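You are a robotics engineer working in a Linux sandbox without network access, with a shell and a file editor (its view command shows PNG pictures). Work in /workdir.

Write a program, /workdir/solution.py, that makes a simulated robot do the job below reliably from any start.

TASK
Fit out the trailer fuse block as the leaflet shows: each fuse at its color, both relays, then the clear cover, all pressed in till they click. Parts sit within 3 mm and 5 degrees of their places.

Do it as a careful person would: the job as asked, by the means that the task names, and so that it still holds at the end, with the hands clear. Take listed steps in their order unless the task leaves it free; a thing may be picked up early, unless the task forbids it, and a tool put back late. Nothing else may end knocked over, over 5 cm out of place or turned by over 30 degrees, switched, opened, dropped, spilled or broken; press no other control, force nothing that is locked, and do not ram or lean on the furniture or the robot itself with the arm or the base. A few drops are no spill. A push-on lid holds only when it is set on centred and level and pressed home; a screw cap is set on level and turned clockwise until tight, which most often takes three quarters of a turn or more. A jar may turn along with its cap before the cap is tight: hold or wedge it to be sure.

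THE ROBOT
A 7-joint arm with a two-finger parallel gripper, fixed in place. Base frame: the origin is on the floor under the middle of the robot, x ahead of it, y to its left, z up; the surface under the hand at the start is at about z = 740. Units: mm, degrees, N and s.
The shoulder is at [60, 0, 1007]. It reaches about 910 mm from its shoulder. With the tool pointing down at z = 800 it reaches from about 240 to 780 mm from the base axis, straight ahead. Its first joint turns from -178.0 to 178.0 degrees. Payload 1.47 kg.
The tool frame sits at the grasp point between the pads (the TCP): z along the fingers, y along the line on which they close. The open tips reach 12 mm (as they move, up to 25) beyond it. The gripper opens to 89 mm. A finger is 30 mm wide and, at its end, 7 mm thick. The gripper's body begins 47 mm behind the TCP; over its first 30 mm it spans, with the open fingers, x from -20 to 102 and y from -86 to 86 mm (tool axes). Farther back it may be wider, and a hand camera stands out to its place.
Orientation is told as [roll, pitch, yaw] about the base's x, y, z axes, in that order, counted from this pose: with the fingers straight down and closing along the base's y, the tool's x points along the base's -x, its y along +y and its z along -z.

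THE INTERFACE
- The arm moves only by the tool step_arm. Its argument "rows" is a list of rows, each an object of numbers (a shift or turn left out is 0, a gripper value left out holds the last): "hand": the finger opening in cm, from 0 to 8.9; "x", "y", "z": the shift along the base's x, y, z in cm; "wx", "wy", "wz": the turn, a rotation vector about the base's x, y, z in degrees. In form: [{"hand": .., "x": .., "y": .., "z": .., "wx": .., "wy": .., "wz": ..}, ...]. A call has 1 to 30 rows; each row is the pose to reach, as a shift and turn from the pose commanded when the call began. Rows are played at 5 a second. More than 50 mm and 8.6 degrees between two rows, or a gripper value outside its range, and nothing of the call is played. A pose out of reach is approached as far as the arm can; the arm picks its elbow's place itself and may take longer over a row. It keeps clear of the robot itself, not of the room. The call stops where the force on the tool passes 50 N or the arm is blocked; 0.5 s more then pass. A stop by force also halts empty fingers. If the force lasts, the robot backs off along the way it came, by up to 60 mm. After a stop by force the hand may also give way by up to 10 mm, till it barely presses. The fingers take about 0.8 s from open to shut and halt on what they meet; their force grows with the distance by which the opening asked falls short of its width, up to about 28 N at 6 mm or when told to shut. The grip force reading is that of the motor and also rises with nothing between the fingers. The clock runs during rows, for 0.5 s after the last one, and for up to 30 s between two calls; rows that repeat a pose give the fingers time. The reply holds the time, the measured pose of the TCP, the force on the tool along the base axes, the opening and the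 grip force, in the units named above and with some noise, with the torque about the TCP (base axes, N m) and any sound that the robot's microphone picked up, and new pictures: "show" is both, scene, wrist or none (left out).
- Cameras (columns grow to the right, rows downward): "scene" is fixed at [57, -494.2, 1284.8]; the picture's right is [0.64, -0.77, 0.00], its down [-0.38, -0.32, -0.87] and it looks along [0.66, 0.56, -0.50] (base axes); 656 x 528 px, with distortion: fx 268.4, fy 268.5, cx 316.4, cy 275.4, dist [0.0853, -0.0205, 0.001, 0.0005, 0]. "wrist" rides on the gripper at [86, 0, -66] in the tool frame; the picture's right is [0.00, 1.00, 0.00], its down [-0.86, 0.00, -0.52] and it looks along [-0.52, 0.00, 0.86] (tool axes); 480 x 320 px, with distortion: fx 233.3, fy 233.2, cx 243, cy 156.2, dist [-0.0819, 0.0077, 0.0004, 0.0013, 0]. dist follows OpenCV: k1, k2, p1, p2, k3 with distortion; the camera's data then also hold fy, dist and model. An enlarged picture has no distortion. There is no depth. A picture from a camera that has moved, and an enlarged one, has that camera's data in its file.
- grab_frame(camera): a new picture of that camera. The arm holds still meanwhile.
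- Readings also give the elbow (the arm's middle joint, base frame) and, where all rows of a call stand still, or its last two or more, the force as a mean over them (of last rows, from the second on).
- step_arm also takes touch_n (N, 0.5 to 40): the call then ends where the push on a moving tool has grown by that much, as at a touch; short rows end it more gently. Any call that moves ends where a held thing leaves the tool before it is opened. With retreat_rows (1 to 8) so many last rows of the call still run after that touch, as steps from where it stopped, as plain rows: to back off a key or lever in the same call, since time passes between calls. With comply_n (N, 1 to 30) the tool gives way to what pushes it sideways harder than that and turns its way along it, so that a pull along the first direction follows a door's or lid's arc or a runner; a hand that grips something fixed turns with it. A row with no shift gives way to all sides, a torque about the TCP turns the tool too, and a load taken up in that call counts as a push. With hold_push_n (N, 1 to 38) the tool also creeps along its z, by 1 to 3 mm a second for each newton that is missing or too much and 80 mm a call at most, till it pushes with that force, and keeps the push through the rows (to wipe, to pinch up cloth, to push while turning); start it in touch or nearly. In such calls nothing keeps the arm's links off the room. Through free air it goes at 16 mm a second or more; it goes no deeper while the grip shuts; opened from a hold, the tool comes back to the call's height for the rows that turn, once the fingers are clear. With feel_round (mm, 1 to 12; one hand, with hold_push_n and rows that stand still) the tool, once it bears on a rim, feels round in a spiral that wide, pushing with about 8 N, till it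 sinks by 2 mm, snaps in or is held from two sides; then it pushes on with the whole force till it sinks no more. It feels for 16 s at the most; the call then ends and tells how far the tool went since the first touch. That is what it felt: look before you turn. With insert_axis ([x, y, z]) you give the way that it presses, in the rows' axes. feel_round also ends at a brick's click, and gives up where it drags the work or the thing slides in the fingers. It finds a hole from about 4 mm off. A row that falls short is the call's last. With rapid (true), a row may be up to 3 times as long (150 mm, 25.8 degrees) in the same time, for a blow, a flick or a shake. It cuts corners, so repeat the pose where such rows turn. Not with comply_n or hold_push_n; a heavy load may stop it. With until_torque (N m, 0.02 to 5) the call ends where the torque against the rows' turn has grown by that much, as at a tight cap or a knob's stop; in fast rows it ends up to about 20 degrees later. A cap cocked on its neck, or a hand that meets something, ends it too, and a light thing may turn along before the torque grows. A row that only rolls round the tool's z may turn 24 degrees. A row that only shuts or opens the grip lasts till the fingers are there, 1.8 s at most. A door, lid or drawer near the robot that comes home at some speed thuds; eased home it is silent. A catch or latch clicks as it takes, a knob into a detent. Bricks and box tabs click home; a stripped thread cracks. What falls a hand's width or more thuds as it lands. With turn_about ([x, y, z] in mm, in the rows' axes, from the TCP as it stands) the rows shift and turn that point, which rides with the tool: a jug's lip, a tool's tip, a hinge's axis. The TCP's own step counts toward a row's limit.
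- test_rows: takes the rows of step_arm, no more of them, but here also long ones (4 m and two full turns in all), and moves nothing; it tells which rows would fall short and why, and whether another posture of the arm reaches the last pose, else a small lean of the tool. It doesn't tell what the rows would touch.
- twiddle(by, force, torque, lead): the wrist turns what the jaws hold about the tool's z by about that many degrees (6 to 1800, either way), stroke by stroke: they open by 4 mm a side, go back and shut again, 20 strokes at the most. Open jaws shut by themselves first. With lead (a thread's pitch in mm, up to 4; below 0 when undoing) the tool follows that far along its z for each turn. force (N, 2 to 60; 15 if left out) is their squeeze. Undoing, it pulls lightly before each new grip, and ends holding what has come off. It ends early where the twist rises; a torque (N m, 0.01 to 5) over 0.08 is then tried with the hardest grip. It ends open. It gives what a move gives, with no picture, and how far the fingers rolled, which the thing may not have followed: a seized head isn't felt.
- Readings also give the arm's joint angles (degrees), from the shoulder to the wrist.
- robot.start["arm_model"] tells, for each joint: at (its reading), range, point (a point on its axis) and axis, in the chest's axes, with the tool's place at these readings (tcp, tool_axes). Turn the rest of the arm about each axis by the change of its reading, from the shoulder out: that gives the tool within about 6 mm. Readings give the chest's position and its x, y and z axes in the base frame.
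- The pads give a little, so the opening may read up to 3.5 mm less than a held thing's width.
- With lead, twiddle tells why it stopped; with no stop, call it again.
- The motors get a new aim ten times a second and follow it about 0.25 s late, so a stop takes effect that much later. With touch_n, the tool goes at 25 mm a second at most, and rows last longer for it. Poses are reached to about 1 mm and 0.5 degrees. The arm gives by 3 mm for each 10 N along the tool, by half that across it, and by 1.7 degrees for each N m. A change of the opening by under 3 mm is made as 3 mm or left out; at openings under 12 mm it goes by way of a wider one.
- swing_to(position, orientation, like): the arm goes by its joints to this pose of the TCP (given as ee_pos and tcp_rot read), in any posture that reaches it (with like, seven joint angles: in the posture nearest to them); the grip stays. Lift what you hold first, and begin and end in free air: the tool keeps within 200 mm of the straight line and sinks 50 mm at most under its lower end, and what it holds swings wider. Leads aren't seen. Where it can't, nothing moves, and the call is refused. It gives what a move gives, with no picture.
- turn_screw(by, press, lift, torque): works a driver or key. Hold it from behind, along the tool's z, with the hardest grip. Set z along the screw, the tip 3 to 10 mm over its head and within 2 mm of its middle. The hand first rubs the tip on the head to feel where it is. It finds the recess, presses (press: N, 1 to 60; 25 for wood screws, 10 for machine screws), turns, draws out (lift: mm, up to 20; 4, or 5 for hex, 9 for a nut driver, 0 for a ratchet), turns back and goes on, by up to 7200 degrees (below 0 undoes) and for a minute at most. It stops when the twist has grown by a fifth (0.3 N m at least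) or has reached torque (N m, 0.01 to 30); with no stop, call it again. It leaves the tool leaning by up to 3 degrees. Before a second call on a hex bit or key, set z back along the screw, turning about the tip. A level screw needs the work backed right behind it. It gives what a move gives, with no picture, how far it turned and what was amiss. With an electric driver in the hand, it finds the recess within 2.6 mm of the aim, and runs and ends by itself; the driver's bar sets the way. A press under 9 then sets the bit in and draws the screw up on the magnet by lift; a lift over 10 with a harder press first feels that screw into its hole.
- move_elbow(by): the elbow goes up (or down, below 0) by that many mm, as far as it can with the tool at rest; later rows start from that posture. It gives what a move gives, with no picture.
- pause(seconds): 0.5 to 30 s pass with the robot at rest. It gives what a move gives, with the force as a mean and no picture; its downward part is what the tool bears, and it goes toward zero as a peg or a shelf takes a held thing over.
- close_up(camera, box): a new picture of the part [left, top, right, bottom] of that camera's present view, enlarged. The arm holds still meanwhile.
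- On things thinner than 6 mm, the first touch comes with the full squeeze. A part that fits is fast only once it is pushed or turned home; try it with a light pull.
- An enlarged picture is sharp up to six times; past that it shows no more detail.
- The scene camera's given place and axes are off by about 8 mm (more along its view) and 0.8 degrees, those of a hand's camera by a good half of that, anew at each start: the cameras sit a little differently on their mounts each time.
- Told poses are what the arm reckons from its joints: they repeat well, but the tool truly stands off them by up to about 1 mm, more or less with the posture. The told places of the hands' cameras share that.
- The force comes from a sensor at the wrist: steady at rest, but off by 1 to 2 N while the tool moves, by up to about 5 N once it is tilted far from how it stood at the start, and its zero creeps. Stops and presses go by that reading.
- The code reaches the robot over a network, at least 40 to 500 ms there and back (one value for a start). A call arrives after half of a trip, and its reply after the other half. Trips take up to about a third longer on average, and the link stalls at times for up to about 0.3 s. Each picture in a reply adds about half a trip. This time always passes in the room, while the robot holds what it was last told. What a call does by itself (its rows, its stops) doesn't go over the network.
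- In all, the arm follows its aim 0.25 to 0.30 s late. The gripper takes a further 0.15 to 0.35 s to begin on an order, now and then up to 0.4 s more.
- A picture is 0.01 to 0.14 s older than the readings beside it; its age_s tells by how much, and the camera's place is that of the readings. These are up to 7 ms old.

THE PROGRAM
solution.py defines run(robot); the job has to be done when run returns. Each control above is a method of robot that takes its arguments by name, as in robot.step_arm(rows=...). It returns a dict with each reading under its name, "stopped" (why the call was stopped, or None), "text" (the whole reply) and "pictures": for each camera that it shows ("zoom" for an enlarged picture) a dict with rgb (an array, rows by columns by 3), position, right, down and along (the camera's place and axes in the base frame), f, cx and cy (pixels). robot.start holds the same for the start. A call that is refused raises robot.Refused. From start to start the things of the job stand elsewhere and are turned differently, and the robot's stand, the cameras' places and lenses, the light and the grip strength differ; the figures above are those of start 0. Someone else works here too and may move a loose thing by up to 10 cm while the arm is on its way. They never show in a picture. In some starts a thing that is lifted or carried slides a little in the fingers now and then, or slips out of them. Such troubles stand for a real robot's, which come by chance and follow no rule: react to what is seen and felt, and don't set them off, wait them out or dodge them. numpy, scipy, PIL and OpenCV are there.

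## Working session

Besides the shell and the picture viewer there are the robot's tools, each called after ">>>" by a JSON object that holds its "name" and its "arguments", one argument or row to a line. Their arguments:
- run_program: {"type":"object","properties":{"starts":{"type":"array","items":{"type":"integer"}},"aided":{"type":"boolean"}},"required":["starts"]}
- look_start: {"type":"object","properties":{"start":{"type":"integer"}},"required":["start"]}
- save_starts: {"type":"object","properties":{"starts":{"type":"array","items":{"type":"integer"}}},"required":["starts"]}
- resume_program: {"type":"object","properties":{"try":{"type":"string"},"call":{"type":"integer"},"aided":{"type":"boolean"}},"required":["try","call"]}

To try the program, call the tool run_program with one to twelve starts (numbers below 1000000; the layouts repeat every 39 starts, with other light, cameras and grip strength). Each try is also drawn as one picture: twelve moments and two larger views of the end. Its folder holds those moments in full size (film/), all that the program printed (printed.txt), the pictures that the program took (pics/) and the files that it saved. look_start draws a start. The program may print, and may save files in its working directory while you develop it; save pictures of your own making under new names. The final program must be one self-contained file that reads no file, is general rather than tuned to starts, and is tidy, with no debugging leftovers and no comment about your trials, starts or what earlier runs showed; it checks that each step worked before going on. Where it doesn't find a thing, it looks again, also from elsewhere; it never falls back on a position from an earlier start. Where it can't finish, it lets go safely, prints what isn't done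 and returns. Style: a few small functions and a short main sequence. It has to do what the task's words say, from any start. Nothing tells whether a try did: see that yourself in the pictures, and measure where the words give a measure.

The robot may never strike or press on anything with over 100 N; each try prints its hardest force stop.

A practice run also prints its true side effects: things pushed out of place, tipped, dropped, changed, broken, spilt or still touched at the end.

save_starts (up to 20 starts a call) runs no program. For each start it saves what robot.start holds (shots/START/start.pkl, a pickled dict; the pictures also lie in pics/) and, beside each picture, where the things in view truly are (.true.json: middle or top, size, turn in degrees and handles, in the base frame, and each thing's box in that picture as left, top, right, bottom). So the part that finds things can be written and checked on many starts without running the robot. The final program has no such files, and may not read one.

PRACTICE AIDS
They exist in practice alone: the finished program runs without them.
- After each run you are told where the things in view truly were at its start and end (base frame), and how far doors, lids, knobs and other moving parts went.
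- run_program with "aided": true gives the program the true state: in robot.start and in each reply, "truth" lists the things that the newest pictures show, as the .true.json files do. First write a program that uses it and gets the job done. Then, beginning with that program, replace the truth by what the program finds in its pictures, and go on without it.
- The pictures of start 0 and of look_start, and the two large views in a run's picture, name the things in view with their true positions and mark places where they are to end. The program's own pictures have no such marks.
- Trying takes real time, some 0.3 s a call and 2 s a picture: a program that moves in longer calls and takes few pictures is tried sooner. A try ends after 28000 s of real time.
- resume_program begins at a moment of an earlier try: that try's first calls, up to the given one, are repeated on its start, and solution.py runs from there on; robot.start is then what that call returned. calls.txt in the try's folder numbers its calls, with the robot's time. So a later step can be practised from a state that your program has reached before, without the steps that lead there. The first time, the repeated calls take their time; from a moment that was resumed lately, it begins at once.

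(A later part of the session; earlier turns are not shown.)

```bash
cd /workdir; cat > tools_list.py <<'E'
import json,pickle,glob
for s in range(39):
    d=pickle.load(open(f'shots/{s}/start.pkl','rb'))
    th={}
    for c in ('scene','wrist'):
        for t in json.load(open(f'shots/{s}/pics/000_{c}.true.json'))['things']:
            th[(t['name'],tuple(t['centre']))]=t
    p=d['pictures']
    print('==',s,d['ee_pos'],d['tcp_rot'],'scene',p['scene']['position'],p['scene']['f'],p['scene']['rgb'].shape,'wrist',p['wrist']['f'],p['wrist']['rgb'].shape, (p['wrist']['position']-d['ee_pos']).round(1),p['wrist']['along'],d['chest position'])
    for k,t in sorted(th.items()):
        print('   ',t['name'],t['centre'],t['size'],t['yaw'],t['tilt'],t['foot_top_z'],{a:b for a,b in t.items() if a not in('name','centre','size','yaw','tilt','foot_top_z','box')} or '')
E
python3 tools_list.py | head -330
```

```text
== 0 [415.8, 203.6, 1020.3] [0.0, 0.0, 0.2] scene [  57.  -494.2 1284.8] 268.4 (528, 656, 3) wrist 233.3 (320, 480, 3) [-86.5   0.1  66.6] [ 5.188e-01 -3.000e-04 -8.549e-01] [-0.1, -0.0, 1006.9]
    blue fuse [310.0, 20.0, 744.0] [9.0, 29.0, 34.0] 44.0 90 [740.0, 749.0] 
    fuse block cover [650.0, -481.0, 765.0] [227.0, 59.0, 51.0] 73.0 0 [740.0, 791.0] 
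    fuse holder [555.0, 156.0, 750.0] [220.0, 70.0, 20.0] -81.0 0 [740.0, 760.0] 
    green fuse [460.0, 55.0, 744.0] [9.0, 29.0, 34.0] 67.0 90 [740.0, 749.0] 
    orange fuse [612.0, 119.0, 744.0] [9.0, 29.0, 34.0] 119.0 90 [740.0, 749.0] 
    purple fuse [552.0, 173.0, 765.0] [9.0, 29.0, 34.0] -81.0 0 [747.0, 782.0] 
    red fuse [463.0, 339.0, 744.0] [9.0, 29.0, 34.0] -7.0 90 [740.0, 749.0] 
    relay [342.0, -186.0, 752.0] [24.0, 30.0, 38.0] -71.0 90 [740.0, 764.0] 
    relay [404.0, -367.0, 752.0] [24.0, 30.0, 38.0] -171.0 90 [740.0, 764.0] 
    yellow fuse [382.0, 258.0, 744.0] [9.0, 29.0, 34.0] -37.0 90 [740.0, 749.0] 
== 1 [449.0, -289.0, 1036.3] [0.0, 0.0, 0.1] scene [  51.3 -642.3 1286. ] 247.0 (528, 656, 3) wrist 233.3 (320, 480, 3) [-86.4  -0.7  66.5] [ 5.179e-01  1.000e-04 -8.554e-01] [0.0, 0.2, 1007.2]
    blue fuse [591.0, -86.0, 749.0] [9.0, 29.0, 34.0] 143.0 105 [740.0, 758.0] 
    fuse block cover [664.0, -518.0, 765.0] [227.0, 59.0, 51.0] -90.0 0 [740.0, 791.0] 
    green fuse [705.0, -49.0, 744.0] [9.0, 29.0, 34.0] 40.0 90 [740.0, 749.0] 
    orange fuse [456.0, -117.0, 744.0] [9.0, 29.0, 34.0] 122.0 90 [740.0, 749.0] 
    red fuse [602.0, 180.0, 744.0] [9.0, 29.0, 34.0] 12.0 90 [740.0, 749.0] 
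    relay [371.0, -381.0, 752.0] [24.0, 30.0, 38.0] -63.0 90 [740.0, 764.0] 
    relay [433.0, -426.0, 752.0] [24.0, 30.0, 38.0] -101.0 90 [740.0, 764.0] 
    relay holder [555.0, -480.0, 750.0] [110.0, 70.0, 20.0] -90.0 0 [740.0, 760.0] 
    yellow fuse [703.0, 27.0, 744.0] [9.0, 29.0, 34.0] -166.0 90 [740.0, 749.0] 
== 2 [448.4, -289.9, 1014.9] [-0.1, 0.0, 0.2] scene [  58.1  496.1 1444.6] 285.3 (528, 656, 3) wrist 233.3 (320, 480, 3) [-87.2  -0.2  66.4] [ 5.17e-01  8.00e-04 -8.56e-01] [0.1, 0.0, 1007.0]
    blue fuse [517.0, 21.0, 744.0] [9.0, 29.0, 34.0] 94.0 90 [740.0, 749.0] 
    fuse block cover [651.0, -360.0, 765.0] [227.0, 59.0, 51.0] -101.0 0 [740.0, 791.0] 
    green fuse [659.0, 102.0, 744.0] [9.0, 29.0, 34.0] -101.0 90 [740.0, 749.0] 
    leaflet [836.0, -173.0, 873.0] [420.0, 193.0, 265.0] -87.0 0 [740.0, 1005.0] 
    orange fuse [434.0, 72.0, 744.0] [9.0, 29.0, 34.0] 90.0 90 [740.0, 749.0] 
    red fuse [516.0, 122.0, 744.0] [9.0, 29.0, 34.0] 171.0 90 [740.0, 749.0] 
    relay [514.0, -407.0, 752.0] [24.0, 30.0, 38.0] 86.0 90 [740.0, 764.0] 
    relay [544.0, -310.0, 752.0] [24.0, 30.0, 38.0] 166.0 90 [740.0, 764.0] 
    relay holder [454.0, -393.0, 750.0] [110.0, 70.0, 20.0] -90.0 0 [740.0, 760.0] 
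    yellow fuse [360.0, 137.0, 744.0] [9.0, 29.0, 34.0] -125.0 90 [740.0, 749.0] 
== 3 [394.4, 241.9, 1060.0] [0.0, 0.0, 0.0] scene [ 226.  -494.9 1286.1] 268.3 (528, 656, 3) wrist 233.3 (320, 480, 3) [-87.2   0.8  66.5] [ 0.5175 -0.002  -0.8556] [0.0, 0.1, 1006.9]
    blue fuse [645.0, 114.0, 765.0] [9.0, 29.0, 34.0] 85.0 0 [748.0, 782.0] 
    fuse block cover [655.0, -448.0, 765.0] [227.0, 59.0, 51.0] -83.0 0 [740.0, 791.0] 
    fuse holder [606.0, 133.0, 750.0] [220.0, 70.0, 20.0] -95.0 0 [740.0, 760.0] 
    green fuse [425.0, 64.0, 744.0] [9.0, 29.0, 34.0] 134.0 90 [740.0, 749.0] 
    orange fuse [514.0, 88.0, 744.0] [9.0, 29.0, 34.0] 130.0 90 [740.0, 749.0] 
    purple fuse [608.0, 150.0, 765.0] [9.0, 29.0, 34.0] -95.0 0 [747.0, 782.0] 
    red fuse [500.0, 321.0, 744.0] [9.0, 29.0, 34.0] 176.0 90 [740.0, 749.0] 
    relay [387.0, -365.0, 752.0] [24.0, 30.0, 38.0] -26.0 90 [740.0, 764.0] 
    relay [435.0, -220.0, 752.0] [24.0, 30.0, 38.0] 130.0 90 [740.0, 764.0] 
    yellow fuse [716.0, 263.0, 744.0] [9.0, 29.0, 34.0] -79.0 90 [740.0, 749.0] 
== 4 [459.8, 40.0, 1039.2] [-0.1, 0.0, -0.1] scene [  52.8 -494.  1441.9] 311.0 (528, 656, 3) wrist 233.3 (320, 480, 3) [-86.1   1.   66.4] [ 0.5181 -0.0009 -0.8553] [-0.2, 0.3, 1007.1]
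    blue fuse [644.0, -80.0, 744.0] [9.0, 29.0, 34.0] -155.0 90 [740.0, 749.0] 
    fuse block cover [617.0, -580.0, 765.0] [227.0, 59.0, 51.0] -102.0 0 [740.0, 791.0] 
    fuse holder [540.0, 50.0, 750.0] [220.0, 70.0, 20.0] -90.0 0 [740.0, 760.0] 
    green fuse [351.0, -85.0, 744.0] [9.0, 29.0, 34.0] -11.0 90 [740.0, 749.0] 
    orange fuse [379.0, -5.0, 744.0] [9.0, 29.0, 34.0] -157.0 90 [740.0, 749.0] 
    purple fuse [540.0, 68.0, 765.0] [9.0, 29.0, 34.0] -90.0 0 [747.0, 782.0] 
    red fuse [629.0, 199.0, 744.0] [9.0, 29.0, 34.0] -3.0 90 [740.0, 749.0] 
    relay [367.0, -344.0, 752.0] [24.0, 30.0, 38.0] 96.0 90 [740.0, 764.0] 
    relay [505.0, -506.0, 768.0] [24.0, 30.0, 38.0] -90.0 0 [749.0, 787.0] 
    yellow fuse [345.0, 61.0, 744.0] [9.0, 29.0, 34.0] 91.0 90 [740.0, 749.0] 
== 5 [372.7, 382.2, 1100.5] [-0.1, 0.0, 0.4] scene [ 219.4 -641.4 1287. ] 242.6 (528, 656, 3) wrist 233.3 (320, 480, 3) [-85.5  -0.7  66.2] [ 5.185e-01  4.000e-04 -8.551e-01] [0.0, -0.0, 1006.9]
    blue fuse [646.0, 152.0, 744.0] [9.0, 29.0, 34.0] 180.0 90 [740.0, 749.0] 
    fuse block cover [787.0, -348.0, 765.0] [227.0, 59.0, 51.0] 67.0 0 [740.0, 791.0] 
    fuse holder [590.0, 250.0, 750.0] [220.0, 70.0, 20.0] -90.0 0 [740.0, 760.0] 
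    green fuse [520.0, 197.0, 744.0] [9.0, 29.0, 34.0] 77.0 90 [740.0, 749.0] 
    orange fuse [537.0, 118.0, 744.0] [9.0, 29.0, 34.0] -11.0 90 [740.0, 749.0] 
    purple fuse [590.0, 268.0, 765.0] [9.0, 29.0, 34.0] -90.0 0 [747.0, 782.0] 
    red fuse [421.0, 288.0, 744.0] [9.0, 29.0, 34.0] 155.0 90 [740.0, 749.0] 
    relay [541.0, -375.0, 752.0] [24.0, 30.0, 38.0] -10.0 90 [740.0, 764.0] 
    relay [647.0, -221.0, 752.0] [24.0, 30.0, 38.0] -176.0 90 [740.0, 764.0] 
    yellow fuse [770.0, 306.0, 744.0] [9.0, 29.0, 34.0] -97.0 90 [740.0, 749.0] 
== 6 [71.4, 362.1, 1099.2] [0.0, 0.0, -0.1] scene [ 218.   497.4 1440.1] 296.6 (528, 656, 3) wrist 233.3 (320, 480, 3) [-87.   -0.1  66.2] [ 0.5176 -0.0025 -0.8556] [0.0, 0.1, 1007.2]
    blue fuse [372.0, 518.0, 744.0] [9.0, 29.0, 34.0] -20.0 90 [740.0, 749.0] 
    fuse block cover [865.0, 200.0, 765.0] [227.0, 59.0, 51.0] -52.0 0 [740.0, 791.0] 
    green fuse [301.0, 392.0, 744.0] [9.0, 29.0, 34.0] -40.0 90 [740.0, 749.0] 
    orange fuse [362.0, 330.0, 744.0] [9.0, 29.0, 34.0] -115.0 90 [740.0, 749.0] 
    red fuse [270.0, 449.0, 744.0] [9.0, 29.0, 34.0] 75.0 90 [740.0, 749.0] 
    relay [533.0, 127.0, 752.0] [24.0, 30.0, 38.0] 179.0 90 [740.0, 764.0] 
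    relay [568.0, 243.0, 752.0] [24.0, 30.0, 38.0] -124.0 90 [740.0, 764.0] 
    yellow fuse [184.0, 593.0, 744.0] [9.0, 29.0, 34.0] -6.0 90 [740.0, 749.0] 
== 7 [412.5, 29.7, 1081.9] [0.4, 0.0, -0.2] scene [  54.6 -493.8 1286. ] 273.4 (528, 656, 3) wrist 233.3 (320, 480, 3) [-87.   -0.3  66.6] [ 0.517   0.0037 -0.856 ] [-0.0, -0.2, 1007.3]
    blue fuse [476.0, -5.0, 744.0] [9.0, 29.0, 34.0] -138.0 90 [740.0, 749.0] 
    fuse block cover [691.0, -544.0, 765.0] [227.0, 59.0, 51.0] 3.0 0 [740.0, 791.0] 
    fuse holder [540.0, 100.0, 750.0] [220.0, 70.0, 20.0] -90.0 0 [740.0, 760.0] 
    green fuse [540.0, 83.0, 765.0] [9.0, 29.0, 34.0] -90.0 0 [747.0, 782.0] 
    orange fuse [303.0, 21.0, 744.0] [9.0, 29.0, 34.0] -74.0 90 [740.0, 749.0] 
    purple fuse [540.0, 118.0, 765.0] [9.0, 29.0, 34.0] -90.0 0 [747.0, 782.0] 
    red fuse [755.0, 193.0, 744.0] [9.0, 29.0, 34.0] 89.0 90 [740.0, 749.0] 
    relay [449.0, -549.0, 752.0] [24.0, 30.0, 38.0] 120.0 90 [740.0, 764.0] 
    relay [623.0, -421.0, 752.0] [24.0, 30.0, 38.0] -113.0 90 [740.0, 764.0] 
    yellow fuse [655.0, 68.0, 744.0] [9.0, 29.0, 34.0] -179.0 90 [740.0, 749.0] 
== 8 [408.1, -343.9, 1051.8] [0.0, 0.1, 0.0] scene [  55.8 -494.7 1283.1] 304.3 (528, 656, 3) wrist 233.3 (320, 480, 3) [-86.7  -0.9  66.8] [ 0.5167  0.0032 -0.8561] [-0.1, 0.2, 1007.1]
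    blue fuse [358.0, -45.0, 744.0] [9.0, 29.0, 34.0] 152.0 90 [740.0, 749.0] 
    fuse block cover [621.0, -509.0, 765.0] [227.0, 59.0, 51.0] -79.0 0 [740.0, 791.0] 
    green fuse [537.0, 52.0, 744.0] [9.0, 29.0, 34.0] 78.0 90 [740.0, 749.0] 
    leaflet [791.0, -310.0, 873.0] [420.0, 193.0, 265.0] -91.0 0 [740.0, 1005.0] 
    orange fuse [542.0, -47.0, 750.0] [9.0, 29.0, 34.0] 98.0 111 [740.0, 761.0] 
    red fuse [357.0, 89.0, 744.0] [9.0, 29.0, 34.0] -78.0 90 [740.0, 749.0] 
    relay [346.0, -416.0, 752.0] [24.0, 30.0, 38.0] 34.0 90 [740.0, 764.0] 
    relay [375.0, -349.0, 752.0] [24.0, 30.0, 38.0] -35.0 90 [740.0, 764.0] 
    relay holder [505.0, -430.0, 750.0] [110.0, 70.0, 20.0] -90.0 0 [740.0, 760.0] 
    yellow fuse [481.0, 113.0, 744.0] [9.0, 29.0, 34.0] 43.0 90 [740.0, 749.0] 
== 9 [324.7, 345.4, 1028.9] [0.0, 0.1, 0.0] scene [ 400.  -642.8 1445.4] 310.3 (528, 656, 3) wrist 233.3 (320, 480, 3) [-85.9  -0.6  66.5] [ 5.166e-01  4.000e-04 -8.562e-01] [-0.2, -0.1, 1007.0]
    blue fuse [661.0, 131.0, 744.0] [9.0, 29.0, 34.0] 155.0 90 [740.0, 749.0] 
    fuse block cover [739.0, -394.0, 765.0] [227.0, 59.0, 51.0] -129.0 0 [740.0, 791.0] 
    fuse holder [517.0, 238.0, 750.0] [220.0, 70.0, 20.0] -118.0 0 [740.0, 760.0] 
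    green fuse [467.0, 279.0, 744.0] [9.0, 29.0, 34.0] -9.0 90 [740.0, 749.0] 
    orange fuse [665.0, 205.0, 744.0] [9.0, 29.0, 34.0] 72.0 90 [740.0, 749.0] 
    purple fuse [525.0, 254.0, 765.0] [9.0, 29.0, 34.0] -118.0 0 [747.0, 782.0] 
    red fuse [541.0, 435.0, 744.0] [9.0, 29.0, 34.0] -137.0 90 [740.0, 749.0] 
    relay [552.0, -412.0, 752.0] [24.0, 30.0, 38.0] -134.0 90 [740.0, 764.0] 
    relay [678.0, -243.0, 752.0] [24.0, 30.0, 38.0] -129.0 90 [740.0, 764.0] 
    yellow fuse [607.0, 273.0, 744.0] [9.0, 29.0, 34.0] -19.0 90 [740.0, 749.0] 
== 10 [379.2, -175.9, 1063.7] [0.0, 0.0, -0.1] scene [  57.5  495.6 1284.2] 316.7 (528, 656, 3) wrist 233.3 (320, 480, 3) [-85.8  -0.3  66.3] [ 5.177e-01 -2.000e-04 -8.556e-01] [0.0, -0.1, 1007.0]
    blue fuse [662.0, 152.0, 744.0] [9.0, 29.0, 34.0] 143.0 90 [740.0, 749.0] 
    fuse block cover [687.0, -344.0, 765.0] [227.0, 59.0, 51.0] -89.0 0 [740.0, 791.0] 
    green fuse [440.0, 164.0, 744.0] [9.0, 29.0, 34.0] 68.0 90 [740.0, 749.0] 
    orange fuse [499.0, 186.0, 744.0] [9.0, 29.0, 34.0] 165.0 90 [740.0, 749.0] 
    red fuse [429.0, 317.0, 744.0] [9.0, 29.0, 34.0] 29.0 90 [740.0, 749.0] 
    relay [597.0, -399.0, 752.0] [24.0, 30.0, 38.0] 37.0 90 [740.0, 764.0] 
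    relay [627.0, -189.0, 757.0] [24.0, 30.0, 38.0] -95.0 105 [740.0, 773.0] 
    relay holder [555.0, -280.0, 750.0] [110.0, 70.0, 20.0] -90.0 0 [740.0, 760.0] 
    yellow fuse [514.0, 426.0, 744.0] [9.0, 29.0, 34.0] -2.0 90 [740.0, 749.0] 
== 11 [388.2, -155.6, 1049.0] [0.0, 0.1, 0.1] scene [ 223.3 -494.2 1281.9] 281.2 (528, 656, 3) wrist 233.3 (320, 480, 3) [-87.2  -0.6  66.4] [ 0.5156  0.001  -0.8568] [-0.2, 0.1, 1007.0]
    blue fuse [479.0, -44.0, 744.0] [9.0, 29.0, 34.0] 19.0 90 [740.0, 749.0] 
    fuse block cover [689.0, -518.0, 765.0] [227.0, 59.0, 51.0] -95.0 0 [740.0, 791.0] 
    fuse holder [578.0, 47.0, 750.0] [220.0, 70.0, 20.0] -99.0 0 [740.0, 760.0] 
    green fuse [364.0, -22.0, 744.0] [9.0, 29.0, 34.0] -157.0 90 [740.0, 749.0] 
    orange fuse [570.0, -5.0, 765.0] [9.0, 29.0, 34.0] -99.0 0 [747.0, 782.0] 
    purple fuse [581.0, 64.0, 765.0] [9.0, 29.0, 34.0] -99.0 0 [747.0, 782.0] 
    red fuse [432.0, 162.0, 744.0] [9.0, 29.0, 34.0] 27.0 90 [740.0, 749.0] 
    relay [376.0, -455.0, 752.0] [24.0, 30.0, 38.0] 125.0 90 [740.0, 764.0] 
    relay [496.0, -410.0, 752.0] [24.0, 30.0, 38.0] 178.0 90 [740.0, 764.0] 
    relay holder [400.0, -379.0, 750.0] [110.0, 70.0, 20.0] -69.0 0 [740.0, 760.0] 
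    yellow fuse [454.0, 253.0, 744.0] [9.0, 29.0, 34.0] 69.0 90 [740.0, 749.0] 
== 12 [377.8, 102.8, 1062.4] [0.0, 0.0, 0.1] scene [  57.1 -643.4 1286.1] 288.9 (528, 656, 3) wrist 233.3 (320, 480, 3) [-86.    0.2  66.5] [ 0.516   0.0015 -0.8566] [-0.0, 0.1, 1007.1]
    blue fuse [494.0, 111.0, 744.0] [9.0, 29.0, 34.0] -78.0 90 [740.0, 749.0] 
    fuse block cover [644.0, -353.0, 765.0] [227.0, 59.0, 51.0] -90.0 0 [740.0, 791.0] 
    fuse holder [590.0, 200.0, 750.0] [220.0, 70.0, 20.0] -90.0 0 [740.0, 760.0] 
    green fuse [433.0, 48.0, 744.0] [9.0, 29.0, 34.0] 150.0 90 [740.0, 749.0] 
    orange fuse [518.0, 184.0, 744.0] [9.0, 29.0, 34.0] -87.0 90 [740.0, 749.0] 
    purple fuse [590.0, 218.0, 765.0] [9.0, 29.0, 34.0] -90.0 0 [747.0, 782.0] 
    red fuse [406.0, 142.0, 744.0] [9.0, 29.0, 34.0] 38.0 90 [740.0, 749.0] 
    relay [394.0, -347.0, 752.0] [24.0, 30.0, 38.0] 128.0 90 [740.0, 764.0] 
    relay [408.0, -215.0, 752.0] [24.0, 30.0, 38.0] -78.0 90 [740.0, 764.0] 
    yellow fuse [470.0, 238.0, 744.0] [9.0, 29.0, 34.0] 33.0 90 [740.0, 749.0] 
== 13 [415.6, 244.3, 1051.6] [0.0, 0.0, 0.0] scene [  55.3 -492.8 1284.3] 316.7 (528, 656, 3) wrist 233.3 (320, 480, 3) [-86.5  -1.1  66.3] [ 5.168e-01  8.000e-04 -8.561e-01] [0.2, 0.0, 1007.0]
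    blue fuse [653.0, 19.0, 744.0] [9.0, 29.0, 34.0] -97.0 90 [740.0, 749.0] 
    fuse block cover [676.0, -398.0, 765.0] [227.0, 59.0, 51.0] -6.0 0 [740.0, 791.0] 
    fuse holder [540.0, 200.0, 750.0] [220.0, 70.0, 20.0] -90.0 0 [740.0, 760.0] 
    green fuse [466.0, 112.0, 744.0] [9.0, 29.0, 34.0] 87.0 90 [740.0, 749.0] 
    orange fuse [676.0, 120.0, 744.0] [9.0, 29.0, 34.0] 124.0 90 [740.0, 749.0] 
    purple fuse [540.0, 218.0, 765.0] [9.0, 29.0, 34.0] -90.0 0 [747.0, 782.0] 
    red fuse [385.0, 121.0, 744.0] [9.0, 29.0, 34.0] -101.0 90 [740.0, 749.0] 
    relay [426.0, -279.0, 752.0] [24.0, 30.0, 38.0] -16.0 90 [740.0, 764.0] 
    relay [661.0, -128.0, 752.0] [24.0, 30.0, 38.0] 155.0 90 [740.0, 764.0] 
    yellow fuse [527.0, 369.0, 744.0] [9.0, 29.0, 34.0] -112.0 90 [740.0, 749.0] 
== 14 [272.1, -248.2, 1055.3] [0.1, 0.1, -0.1] scene [  56.6  494.6 1443.9] 312.0 (528, 656, 3) wrist 233.3 (320, 480, 3) [-86.4   0.6  66.7] [ 5.154e-01  8.000e-04 -8.569e-01] [0.1, 0.2, 1007.1]
    blue fuse [386.0, -15.0, 744.0] [9.0, 29.0, 34.0] 34.0 90 [740.0, 749.0] 
    fuse block cover [801.0, -427.0, 765.0] [227.0, 59.0, 51.0] 179.0 0 [740.0, 791.0] 
    green fuse [343.0, 102.0, 744.0] [9.0, 29.0, 34.0] 45.0 90 [740.0, 749.0] 
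    orange fuse [604.0, 52.0, 744.0] [9.0, 29.0, 34.0] -174.0 90 [740.0, 749.0] 
    red fuse [484.0, 307.0, 744.0] [9.0, 29.0, 34.0] 10.0 90 [740.0, 749.0] 
    relay [409.0, -396.0, 752.0] [24.0, 30.0, 38.0] 29.0 90 [740.0, 764.0] 
    relay [437.0, -300.0, 752.0] [24.0, 30.0, 38.0] -156.0 90 [740.0, 764.0] 
    relay holder [505.0, -380.0, 750.0] [110.0, 70.0, 20.0] -90.0 0 [740.0, 760.0] 
    yellow fuse [542.0, 276.0, 744.0] [9.0, 29.0, 34.0] -62.0 90 [740.0, 749.0] 
== 15 [400.5, 336.0, 1071.9] [0.0, 0.0, 0.0] scene [ 226.2 -645.1 1443.2] 294.8 (528, 656, 3) wrist 233.3 (320, 480, 3) [-86.1   0.5  66.4] [ 5.172e-01  1.000e-04 -8.559e-01] [-0.2, 0.2, 1006.9]
    blue fuse [642.0, 105.0, 744.0] [9.0, 29.0, 34.0] 93.0 90 [740.0, 749.0] 
    fuse block cover [773.0, -412.0, 765.0] [227.0, 59.0, 51.0] -93.0 0 [740.0, 791.0] 
    fuse holder [540.0, 150.0, 750.0] [220.0, 70.0, 20.0] -90.0 0 [740.0, 760.0] 
    green fuse [632.0, 146.0, 744.0] [9.0, 29.0, 34.0] -7.0 90 [740.0, 749.0] 
    orange fuse [406.0, 48.0, 744.0] [9.0, 29.0, 34.0] -55.0 90 [740.0, 749.0] 
    purple fuse [540.0, 168.0, 765.0] [9.0, 29.0, 34.0] -90.0 0 [747.0, 782.0] 
    red fuse [340.0, 73.0, 744.0] [9.0, 29.0, 34.0] 19.0 90 [740.0, 749.0] 
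    relay [342.0, -431.0, 752.0] [24.0, 30.0, 38.0] 3.0 90 [740.0, 764.0] 
    relay [414.0, -348.0, 752.0] [24.0, 30.0, 38.0] 35.0 90 [740.0, 764.0] 
    yellow fuse [673.0, 279.0, 744.0] [9.0, 29.0, 34.0] 73.0 90 [740.0, 749.0] 
== 16 [427.9, -92.7, 1078.8] [0.0, 0.0, 0.0] scene [ 398.6 -641.1 1284.5] 257.2 (528, 656, 3) wrist 233.3 (320, 480, 3) [-86.4   0.9  66.7] [ 5.179e-01 -2.000e-04 -8.554e-01] [-0.0, -0.1, 1006.7]
    blue fuse [535.0, 355.0, 744.0] [9.0, 29.0, 34.0] 139.0 90 [740.0, 749.0] 
    fuse block cover [649.0, -166.0, 765.0] [227.0, 59.0, 51.0] 120.0 0 [740.0, 791.0] 
    green fuse [441.0, 307.0, 744.0] [9.0, 29.0, 34.0] -2.0 90 [740.0, 749.0] 
    orange fuse [592.0, 332.0, 765.0] [9.0, 29.0, 34.0] -113.0 0 [747.0, 782.0] 
    red fuse [419.0, 548.0, 744.0] [9.0, 29.0, 34.0] -78.0 90 [740.0, 749.0] 
    relay [390.0, -23.0, 752.0] [24.0, 30.0, 38.0] -151.0 90 [740.0, 764.0] 
    relay [512.0, -200.0, 752.0] [24.0, 30.0, 38.0] 127.0 90 [740.0, 764.0] 
    relay holder [431.0, -94.0, 750.0] [110.0, 70.0, 20.0] -92.0 0 [740.0, 760.0] 
    yellow fuse [504.0, 484.0, 744.0] [9.0, 29.0, 34.0] -80.0 90 [740.0, 749.0] 
== 17 [382.0, 331.1, 1099.4] [-0.1, 0.0, 0.0] scene [ 220.3 -642.5 1445.6] 252.5 (528, 656, 3) wrist 233.3 (320, 480, 3) [-86.1  -0.2  66.5] [ 0.5172 -0.0016 -0.8559] [0.0, 0.0, 1007.0]
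    blue fuse [460.0, 104.0, 744.0] [9.0, 29.0, 34.0] 105.0 90 [740.0, 749.0] 
    fuse block cover [762.0, -200.0, 765.0] [227.0, 59.0, 51.0] 83.0 0 [740.0, 791.0] 
    fuse holder [640.0, 300.0, 750.0] [220.0, 70.0, 20.0] -90.0 0 [740.0, 760.0] 
    green fuse [640.0, 283.0, 765.0] [9.0, 29.0, 34.0] -90.0 0 [747.0, 782.0] 
    orange fuse [750.0, 228.0, 744.0] [9.0, 29.0, 34.0] -31.0 90 [740.0, 749.0] 
    purple fuse [640.0, 318.0, 765.0] [9.0, 29.0, 34.0] -90.0 0 [747.0, 782.0] 
    red fuse [526.0, 473.0, 744.0] [9.0, 29.0, 34.0] -98.0 90 [740.0, 749.0] 
    relay [505.0, -76.0, 752.0] [24.0, 30.0, 38.0] -6.0 90 [740.0, 764.0] 
    relay [634.0, -337.0, 752.0] [24.0, 30.0, 38.0] 168.0 90 [740.0, 764.0] 
    yellow fuse [483.0, 350.0, 744.0] [9.0, 29.0, 34.0] 127.0 90 [740.0, 749.0] 
== 18 [401.7, 24.3, 1066.5] [0.1, 0.1, 0.0] scene [ 225.8 -643.7 1286.8] 324.8 (528, 656, 3) wrist 233.3 (320, 480, 3) [-85.8  -0.2  66.4] [ 0.5159  0.0017 -0.8567] [-0.0, -0.1, 1006.9]
    blue fuse [400.0, -172.0, 744.0] [9.0, 29.0, 34.0] -144.0 90 [740.0, 749.0] 
    fuse block cover [655.0, -515.0, 765.0] [227.0, 59.0, 51.0] -83.0 0 [740.0, 791.0] 
    fuse holder [590.0, 50.0, 750.0] [220.0, 70.0, 20.0] -90.0 0 [740.0, 760.0] 
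    green fuse [458.0, -31.0, 744.0] [9.0, 29.0, 34.0] -160.0 90 [740.0, 749.0] 
    orange fuse [661.0, -59.0, 744.0] [9.0, 29.0, 34.0] 163.0 90 [740.0, 749.0] 
    purple fuse [590.0, 68.0, 765.0] [9.0, 29.0, 34.0] -90.0 0 [747.0, 782.0] 
    red fuse [559.0, 135.0, 765.0] [9.0, 29.0, 34.0] 90.0 0 [748.0, 782.0] 
    relay [395.0, -435.0, 752.0] [24.0, 30.0, 38.0] -144.0 90 [740.0, 764.0] 
    relay [452.0, -348.0, 752.0] [24.0, 30.0, 38.0] -27.0 90 [740.0, 764.0] 
    yellow fuse [688.0, 40.0, 744.0] [9.0, 29.0, 34.0] -94.0 90 [740.0, 749.0] 
== 19 [-35.9, 355.6, 1093.0] [0.0, 0.0, 0.0] scene [ 399.9 -488.2 1285.5] 321.7 (528, 656, 3) wrist 233.3 (320, 480, 3) [-86.7  -0.8  66.4] [ 0.5158 -0.001  -0.8568] [-0.1, 0.0, 1006.9]
    blue fuse [306.0, 457.0, 744.0] [9.0, 29.0, 34.0] 50.0 90 [740.0, 749.0] 
    fuse block cover [801.0, 285.0, 765.0] [227.0, 59.0, 51.0] -32.0 0 [740.0, 791.0] 
    green fuse [216.0, 542.0, 744.0] [9.0, 29.0, 34.0] 164.0 90 [740.0, 749.0] 
    orange fuse [289.0, 573.0, 744.0] [9.0, 29.0, 34.0] 93.0 90 [740.0, 749.0] 
    red fuse [109.0, 646.0, 744.0] [9.0, 29.0, 34.0] -148.0 90 [740.0, 749.0] 
    relay [405.0, 332.0, 752.0] [24.0, 30.0, 38.0] -26.0 90 [740.0, 764.0] 
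    relay [562.0, 213.0, 752.0] [24.0, 30.0, 38.0] -16.0 90 [740.0, 764.0] 
    yellow fuse [171.0, 579.0, 744.0] [9.0, 29.0, 34.0] -156.0 90 [740.0, 749.0] 
== 20 [381.1, 88.5, 1089.0] [-0.1, 0.1, 0.1] scene [  55.3 -642.7 1284.5] 280.7 (528, 656, 3) wrist 233.3 (320, 480, 3) [-85.5   0.3  66.6] [ 0.5165 -0.0025 -0.8563] [0.1, -0.1, 1007.1]
    blue fuse [301.0, -65.0, 744.0] [9.0, 29.0, 34.0] -96.0 90 [740.0, 749.0] 
    fuse block cover [650.0, -483.0, 765.0] [227.0, 59.0, 51.0] 89.0 0 [740.0, 791.0] 
    fuse holder [627.0, 79.0, 750.0] [220.0, 70.0, 20.0] -94.0 0 [740.0, 760.0] 
    green fuse [524.0, 55.0, 744.0] [9.0, 29.0, 34.0] 15.0 90 [740.0, 749.0] 
    orange fuse [584.0, -50.0, 744.0] [9.0, 29.0, 34.0] -128.0 90 [740.0, 749.0] 
    purple fuse [628.0, 97.0, 765.0] [9.0, 29.0, 34.0] -94.0 0 [747.0, 782.0] 
    red fuse [457.0, 109.0, 744.0] [9.0, 29.0, 34.0] -17.0 90 [740.0, 749.0] 
    relay [316.0, -422.0, 752.0] [24.0, 30.0, 38.0] 97.0 90 [740.0, 764.0] 
    relay [450.0, -393.0, 752.0] [24.0, 30.0, 38.0] -127.0 90 [740.0, 764.0] 
    yellow fuse [360.0, -51.0, 744.0] [9.0, 29.0, 34.0] 177.0 90 [740.0, 749.0] 
== 21 [425.4, 57.5, 1036.4] [0.0, 0.0, -0.1] scene [ 225.2 -494.6 1282.8] 284.8 (528, 656, 3) wrist 233.3 (320, 480, 3) [-86.7  -0.4  66.6] [ 0.5168 -0.0013 -0.856 ] [0.1, -0.1, 1007.2]
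    blue fuse [376.0, 92.0, 744.0] [9.0, 29.0, 34.0] -165.0 90 [740.0, 749.0] 
    fuse block cover [695.0, -387.0, 765.0] [227.0, 59.0, 51.0] -118.0 0 [740.0, 791.0] 
    fuse holder [540.0, 200.0, 750.0] [220.0, 70.0, 20.0] -90.0 0 [740.0, 760.0] 
    green fuse [401.0, 171.0, 744.0] [9.0, 29.0, 34.0] -46.0 90 [740.0, 749.0] 
    leaflet [806.0, -5.0, 873.0] [420.0, 193.0, 265.0] -93.0 0 [740.0, 1005.0] 
    orange fuse [658.0, 119.0, 744.0] [9.0, 29.0, 34.0] -75.0 90 [740.0, 749.0] 
    purple fuse [540.0, 218.0, 765.0] [9.0, 29.0, 34.0] -90.0 0 [747.0, 782.0] 
    red fuse [701.0, 257.0, 744.0] [9.0, 29.0, 34.0] -71.0 90 [740.0, 749.0] 
    relay [401.0, -238.0, 752.0] [24.0, 30.0, 38.0] -45.0 90 [740.0, 764.0] 
    relay [536.0, -313.0, 752.0] [24.0, 30.0, 38.0] 165.0 90 [740.0, 764.0] 
    yellow fuse [642.0, 216.0, 744.0] [9.0, 29.0, 34.0] 39.0 90 [740.0, 749.0] 
== 22 [445.7, -123.5, 1034.0] [0.0, 0.0, 0.0] scene [  55.1 -642.4 1284.8] 272.8 (528, 656, 3) wrist 233.3 (320, 480, 3) [-87.3  -0.4  66.5] [ 5.176e-01 -4.000e-04 -8.556e-01] [-0.1, -0.0, 1007.1]
    blue fuse [680.0, -11.0, 744.0] [9.0, 29.0, 34.0] 61.0 90 [740.0, 749.0] 
    fuse block cover [685.0, -497.0, 765.0] [227.0, 59.0, 51.0] -93.0 0 [740.0, 791.0] 
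    fuse holder [577.0, 98.0, 750.0] [220.0, 70.0, 20.0] -85.0 0 [740.0, 760.0] 
    green fuse [519.0, 140.0, 744.0] [9.0, 29.0, 34.0] -102.0 90 [740.0, 749.0] 
    orange fuse [452.0, 108.0, 744.0] [9.0, 29.0, 34.0] 52.0 90 [740.0, 749.0] 
    purple fuse [576.0, 115.0, 765.0] [9.0, 29.0, 34.0] -85.0 0 [747.0, 782.0] 
    red fuse [739.0, 216.0, 744.0] [9.0, 29.0, 34.0] -7.0 90 [740.0, 749.0] 
    relay [458.0, -308.0, 752.0] [24.0, 30.0, 38.0] 105.0 90 [740.0, 764.0] 
    relay [706.0, -322.0, 752.0] [24.0, 30.0, 38.0] -80.0 90 [740.0, 764.0] 
    relay holder [555.0, -430.0, 750.0] [110.0, 70.0, 20.0] -90.0 0 [740.0, 760.0] 
    yellow fuse [661.0, 204.0, 744.0] [9.0, 29.0, 34.0] -113.0 90 [740.0, 749.0] 
== 23 [455.2, -139.5, 1099.2] [0.0, 0.0, 0.1] scene [  58.   496.7 1284.1] 302.4 (528, 656, 3) wrist 233.3 (320, 480, 3) [-87.6  -0.1  66.3] [ 0.518   0.002  -0.8554] [0.0, -0.0, 1007.0]
    blue fuse [452.0, 72.0, 744.0] [9.0, 29.0, 34.0] 52.0 90 [740.0, 749.0] 
    fuse block cover [729.0, -354.0, 765.0] [227.0, 59.0, 51.0] -102.0 0 [740.0, 791.0] 
    green fuse [508.0, 304.0, 744.0] [9.0, 29.0, 34.0] 118.0 90 [740.0, 749.0] 
    orange fuse [398.0, 213.0, 744.0] [9.0, 29.0, 34.0] -112.0 90 [740.0, 749.0] 
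    red fuse [417.0, 391.0, 744.0] [9.0, 29.0, 34.0] -132.0 90 [740.0, 749.0] 
    relay [432.0, -177.0, 752.0] [24.0, 30.0, 38.0] -40.0 90 [740.0, 764.0] 
    relay [617.0, -355.0, 752.0] [24.0, 30.0, 38.0] -120.0 90 [740.0, 764.0] 
    relay holder [555.0, -280.0, 750.0] [110.0, 70.0, 20.0] -90.0 0 [740.0, 760.0] 
    yellow fuse [598.0, 321.0, 765.0] [9.0, 29.0, 34.0] -89.0 0 [748.0, 782.0] 
== 24 [407.9, -345.2, 1030.0] [0.0, 0.0, 0.0] scene [  54.2 -643.8 1282.6] 320.1 (528, 656, 3) wrist 233.3 (320, 480, 3) [-86.8  -0.6  66.3] [ 0.5176  0.0019 -0.8556] [-0.0, 0.1, 1007.1]
    blue fuse [524.0, -32.0, 744.0] [9.0, 29.0, 34.0] -108.0 90 [740.0, 749.0] 
    fuse block cover [675.0, -475.0, 765.0] [227.0, 59.0, 51.0] 88.0 0 [740.0, 791.0] 
    green fuse [469.0, 29.0, 744.0] [9.0, 29.0, 34.0] 163.0 90 [740.0, 749.0] 
    orange fuse [449.0, -37.0, 744.0] [9.0, 29.0, 34.0] 81.0 90 [740.0, 749.0] 
    red fuse [478.0, 219.0, 744.0] [9.0, 29.0, 34.0] 109.0 90 [740.0, 749.0] 
    relay [455.0, -453.0, 752.0] [24.0, 30.0, 38.0] -166.0 90 [740.0, 764.0] 
    relay [559.0, -348.0, 752.0] [24.0, 30.0, 38.0] -163.0 90 [740.0, 764.0] 
    relay holder [555.0, -430.0, 750.0] [110.0, 70.0, 20.0] -90.0 0 [740.0, 760.0] 
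    yellow fuse [462.0, 157.0, 744.0] [9.0, 29.0, 34.0] 116.0 90 [740.0, 749.0] 
== 25 [454.5, -280.2, 1030.0] [0.0, 0.0, 0.1] scene [  53.3 -642.9 1286.1] 290.1 (528, 656, 3) wrist 233.3 (320, 480, 3) [-87.4  -0.5  66.4] [ 0.5175  0.0016 -0.8557] [-0.1, 0.1, 1007.1]
    blue fuse [426.0, -75.0, 744.0] [9.0, 29.0, 34.0] 147.0 90 [740.0, 749.0] 
    fuse block cover [577.0, -561.0, 765.0] [227.0, 59.0, 51.0] 1.0 0 [740.0, 791.0] 
    green fuse [494.0, 191.0, 744.0] [9.0, 29.0, 34.0] 115.0 90 [740.0, 749.0] 
    leaflet [778.0, -176.0, 873.0] [420.0, 193.0, 265.0] -105.0 0 [740.0, 1005.0] 
    orange fuse [351.0, -11.0, 744.0] [9.0, 29.0, 34.0] -88.0 90 [740.0, 749.0] 
    red fuse [751.0, 177.0, 744.0] [9.0, 29.0, 34.0] 37.0 90 [740.0, 749.0] 
    relay [316.0, -378.0, 752.0] [24.0, 30.0, 38.0] 150.0 90 [740.0, 764.0] 
    relay [417.0, -269.0, 752.0] [24.0, 30.0, 38.0] 60.0 90 [740.0, 764.0] 
    relay holder [505.0, -380.0, 750.0] [110.0, 70.0, 20.0] -90.0 0 [740.0, 760.0] 
    yellow fuse [650.0, 217.0, 744.0] [9.0, 29.0, 34.0] 7.0 90 [740.0, 749.0] 
== 26 [461.6, 203.0, 1093.0] [0.0, -0.1, 0.0] scene [ 227.4 -496.  1283.8] 246.3 (528, 656, 3) wrist 233.3 (320, 480, 3) [-86.6  -0.9  66.4] [ 5.185e-01  7.000e-04 -8.552e-01] [-0.1, -0.0, 1006.9]
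    blue fuse [473.0, 192.0, 744.0] [9.0, 29.0, 34.0] -2.0 90 [740.0, 749.0] 
    fuse block cover [564.0, -373.0, 765.0] [227.0, 59.0, 51.0] -96.0 0 [740.0, 791.0] 
    fuse holder [540.0, 200.0, 750.0] [220.0, 70.0, 20.0] -90.0 0 [740.0, 760.0] 
    green fuse [412.0, 109.0, 744.0] [9.0, 29.0, 34.0] -47.0 90 [740.0, 749.0] 
    leaflet [744.0, 36.0, 873.0] [420.0, 193.0, 265.0] -86.0 0 [740.0, 1005.0] 
    orange fuse [321.0, 81.0, 744.0] [9.0, 29.0, 34.0] -41.0 90 [740.0, 749.0] 
    purple fuse [540.0, 218.0, 765.0] [9.0, 29.0, 34.0] -90.0 0 [747.0, 782.0] 
    red fuse [494.0, 411.0, 744.0] [9.0, 29.0, 34.0] -20.0 90 [740.0, 749.0] 
    relay [396.0, -209.0, 768.0] [24.0, 30.0, 38.0] -98.0 0 [749.0, 787.0] 
    relay [423.0, -374.0, 752.0] [24.0, 30.0, 38.0] 67.0 90 [740.0, 764.0] 
    yellow fuse [454.0, 300.0, 744.0] [9.0, 29.0, 34.0] -140.0 90 [740.0, 749.0] 
== 27 [345.9, -398.6, 1069.6] [0.0, 0.0, 0.1] scene [  54.4 -495.1 1441.8] 288.9 (528, 656, 3) wrist 233.3 (320, 480, 3) [-85.6  -0.5  66.6] [ 5.161e-01  1.000e-04 -8.566e-01] [-0.0, -0.1, 1007.2]
    blue fuse [626.0, -70.0, 744.0] [9.0, 29.0, 34.0] 92.0 90 [740.0, 749.0] 
    fuse block cover [622.0, -552.0, 765.0] [227.0, 59.0, 51.0] 106.0 0 [740.0, 791.0] 
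    green fuse [413.0, -87.0, 744.0] [9.0, 29.0, 34.0] 177.0 90 [740.0, 749.0] 
    orange fuse [484.0, 32.0, 744.0] [9.0, 29.0, 34.0] -163.0 90 [740.0, 749.0] 
    red fuse [653.0, 197.0, 744.0] [9.0, 29.0, 34.0] -153.0 90 [740.0, 749.0] 
    relay [379.0, -361.0, 752.0] [24.0, 30.0, 38.0] -124.0 90 [740.0, 764.0] 
    relay [505.0, -573.0, 752.0] [24.0, 30.0, 38.0] -5.0 90 [740.0, 764.0] 
    relay holder [505.0, -480.0, 750.0] [110.0, 70.0, 20.0] -90.0 0 [740.0, 760.0] 
    yellow fuse [441.0, 163.0, 744.0] [9.0, 29.0, 34.0] -118.0 90 [740.0, 749.0] 
== 28 [455.5, 239.3, 1012.2] [0.0, 0.0, 0.0] scene [ 226.4 -495.6 1283.1] 290.5 (528, 656, 3) wrist 233.3 (320, 480, 3) [-85.4   0.   66.5] [ 5.174e-01  6.000e-04 -8.558e-01] [-0.1, 0.1, 1007.0]
    blue fuse [458.0, -52.0, 744.0] [9.0, 29.0, 34.0] -137.0 90 [740.0, 749.0] 
    fuse block cover [670.0, -586.0, 765.0] [227.0, 59.0, 51.0] -74.0 0 [740.0, 791.0] 
    fuse holder [540.0, 0.0, 750.0] [220.0, 70.0, 20.0] -90.0 0 [740.0, 760.0] 
    green fuse [633.0, 1.0, 744.0] [9.0, 29.0, 34.0] 107.0 90 [740.0, 749.0] 
    orange fuse [399.0, -37.0, 744.0] [9.0, 29.0, 34.0] -10.0 90 [740.0, 749.0] 
    purple fuse [540.0, 18.0, 765.0] [9.0, 29.0, 34.0] -90.0 0 [747.0, 782.0] 
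    red fuse [637.0, 101.0, 744.0] [9.0, 29.0, 34.0] 61.0 90 [740.0, 749.0] 
    relay [390.0, -370.0, 752.0] [24.0, 30.0, 38.0] 23.0 90 [740.0, 764.0] 
    relay [568.0, -662.0, 752.0] [24.0, 30.0, 38.0] -40.0 90 [740.0, 764.0] 
    yellow fuse [471.0, 148.0, 744.0] [9.0, 29.0, 34.0] 24.0 90 [740.0, 749.0] 
== 29 [352.4, -54.4, 1099.5] [0.1, 0.0, 0.1] scene [ 397.2 -643.3 1445.4] 240.9 (528, 656, 3) wrist 233.3 (320, 480, 3) [-86.   -0.7  66.5] [ 0.5174  0.0033 -0.8557] [0.1, 0.1, 1007.1]
    blue fuse [444.0, -132.0, 744.0] [9.0, 29.0, 34.0] -144.0 90 [740.0, 749.0] 
    fuse block cover [681.0, -465.0, 765.0] [227.0, 59.0, 51.0] -90.0 0 [740.0, 791.0] 
    fuse holder [633.0, -17.0, 750.0] [220.0, 70.0, 20.0] -79.0 0 [740.0, 760.0] 
    green fuse [636.0, -34.0, 765.0] [9.0, 29.0, 34.0] -79.0 0 [747.0, 782.0] 
    orange fuse [339.0, -133.0, 744.0] [9.0, 29.0, 34.0] 127.0 90 [740.0, 749.0] 
    purple fuse [630.0, 0.0, 765.0] [9.0, 29.0, 34.0] -79.0 0 [747.0, 782.0] 
    red fuse [346.0, 37.0, 744.0] [9.0, 29.0, 34.0] 20.0 90 [740.0, 749.0] 
    relay [418.0, -466.0, 752.0] [24.0, 30.0, 38.0] 19.0 90 [740.0, 764.0] 
    relay [538.0, -492.0, 752.0] [24.0, 30.0, 38.0] 143.0 90 [740.0, 764.0] 
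    yellow fuse [530.0, -2.0, 744.0] [9.0, 29.0, 34.0] -165.0 90 [740.0, 749.0] 
== 30 [420.8, -71.7, 1076.7] [0.0, 0.0, 0.0] scene [  55.4 -645.8 1442.1] 303.3 (528, 656, 3) wrist 233.3 (320, 480, 3) [-86.8   0.5  66.2] [ 5.177e-01  4.000e-04 -8.555e-01] [0.1, 0.2, 1007.0]
    blue fuse [418.0, -195.0, 744.0] [9.0, 29.0, 34.0] 139.0 90 [740.0, 749.0] 
    fuse block cover [630.0, -522.0, 765.0] [227.0, 59.0, 51.0] 72.0 0 [740.0, 791.0] 
    fuse holder [540.0, 0.0, 750.0] [220.0, 70.0, 20.0] -90.0 0 [740.0, 760.0] 
    green fuse [431.0, -132.0, 744.0] [9.0, 29.0, 34.0] 113.0 90 [740.0, 749.0] 
    orange fuse [587.0, -149.0, 750.0] [9.0, 29.0, 34.0] 89.0 112 [740.0, 761.0] 
    purple fuse [540.0, 18.0, 765.0] [9.0, 29.0, 34.0] -90.0 0 [747.0, 782.0] 
```

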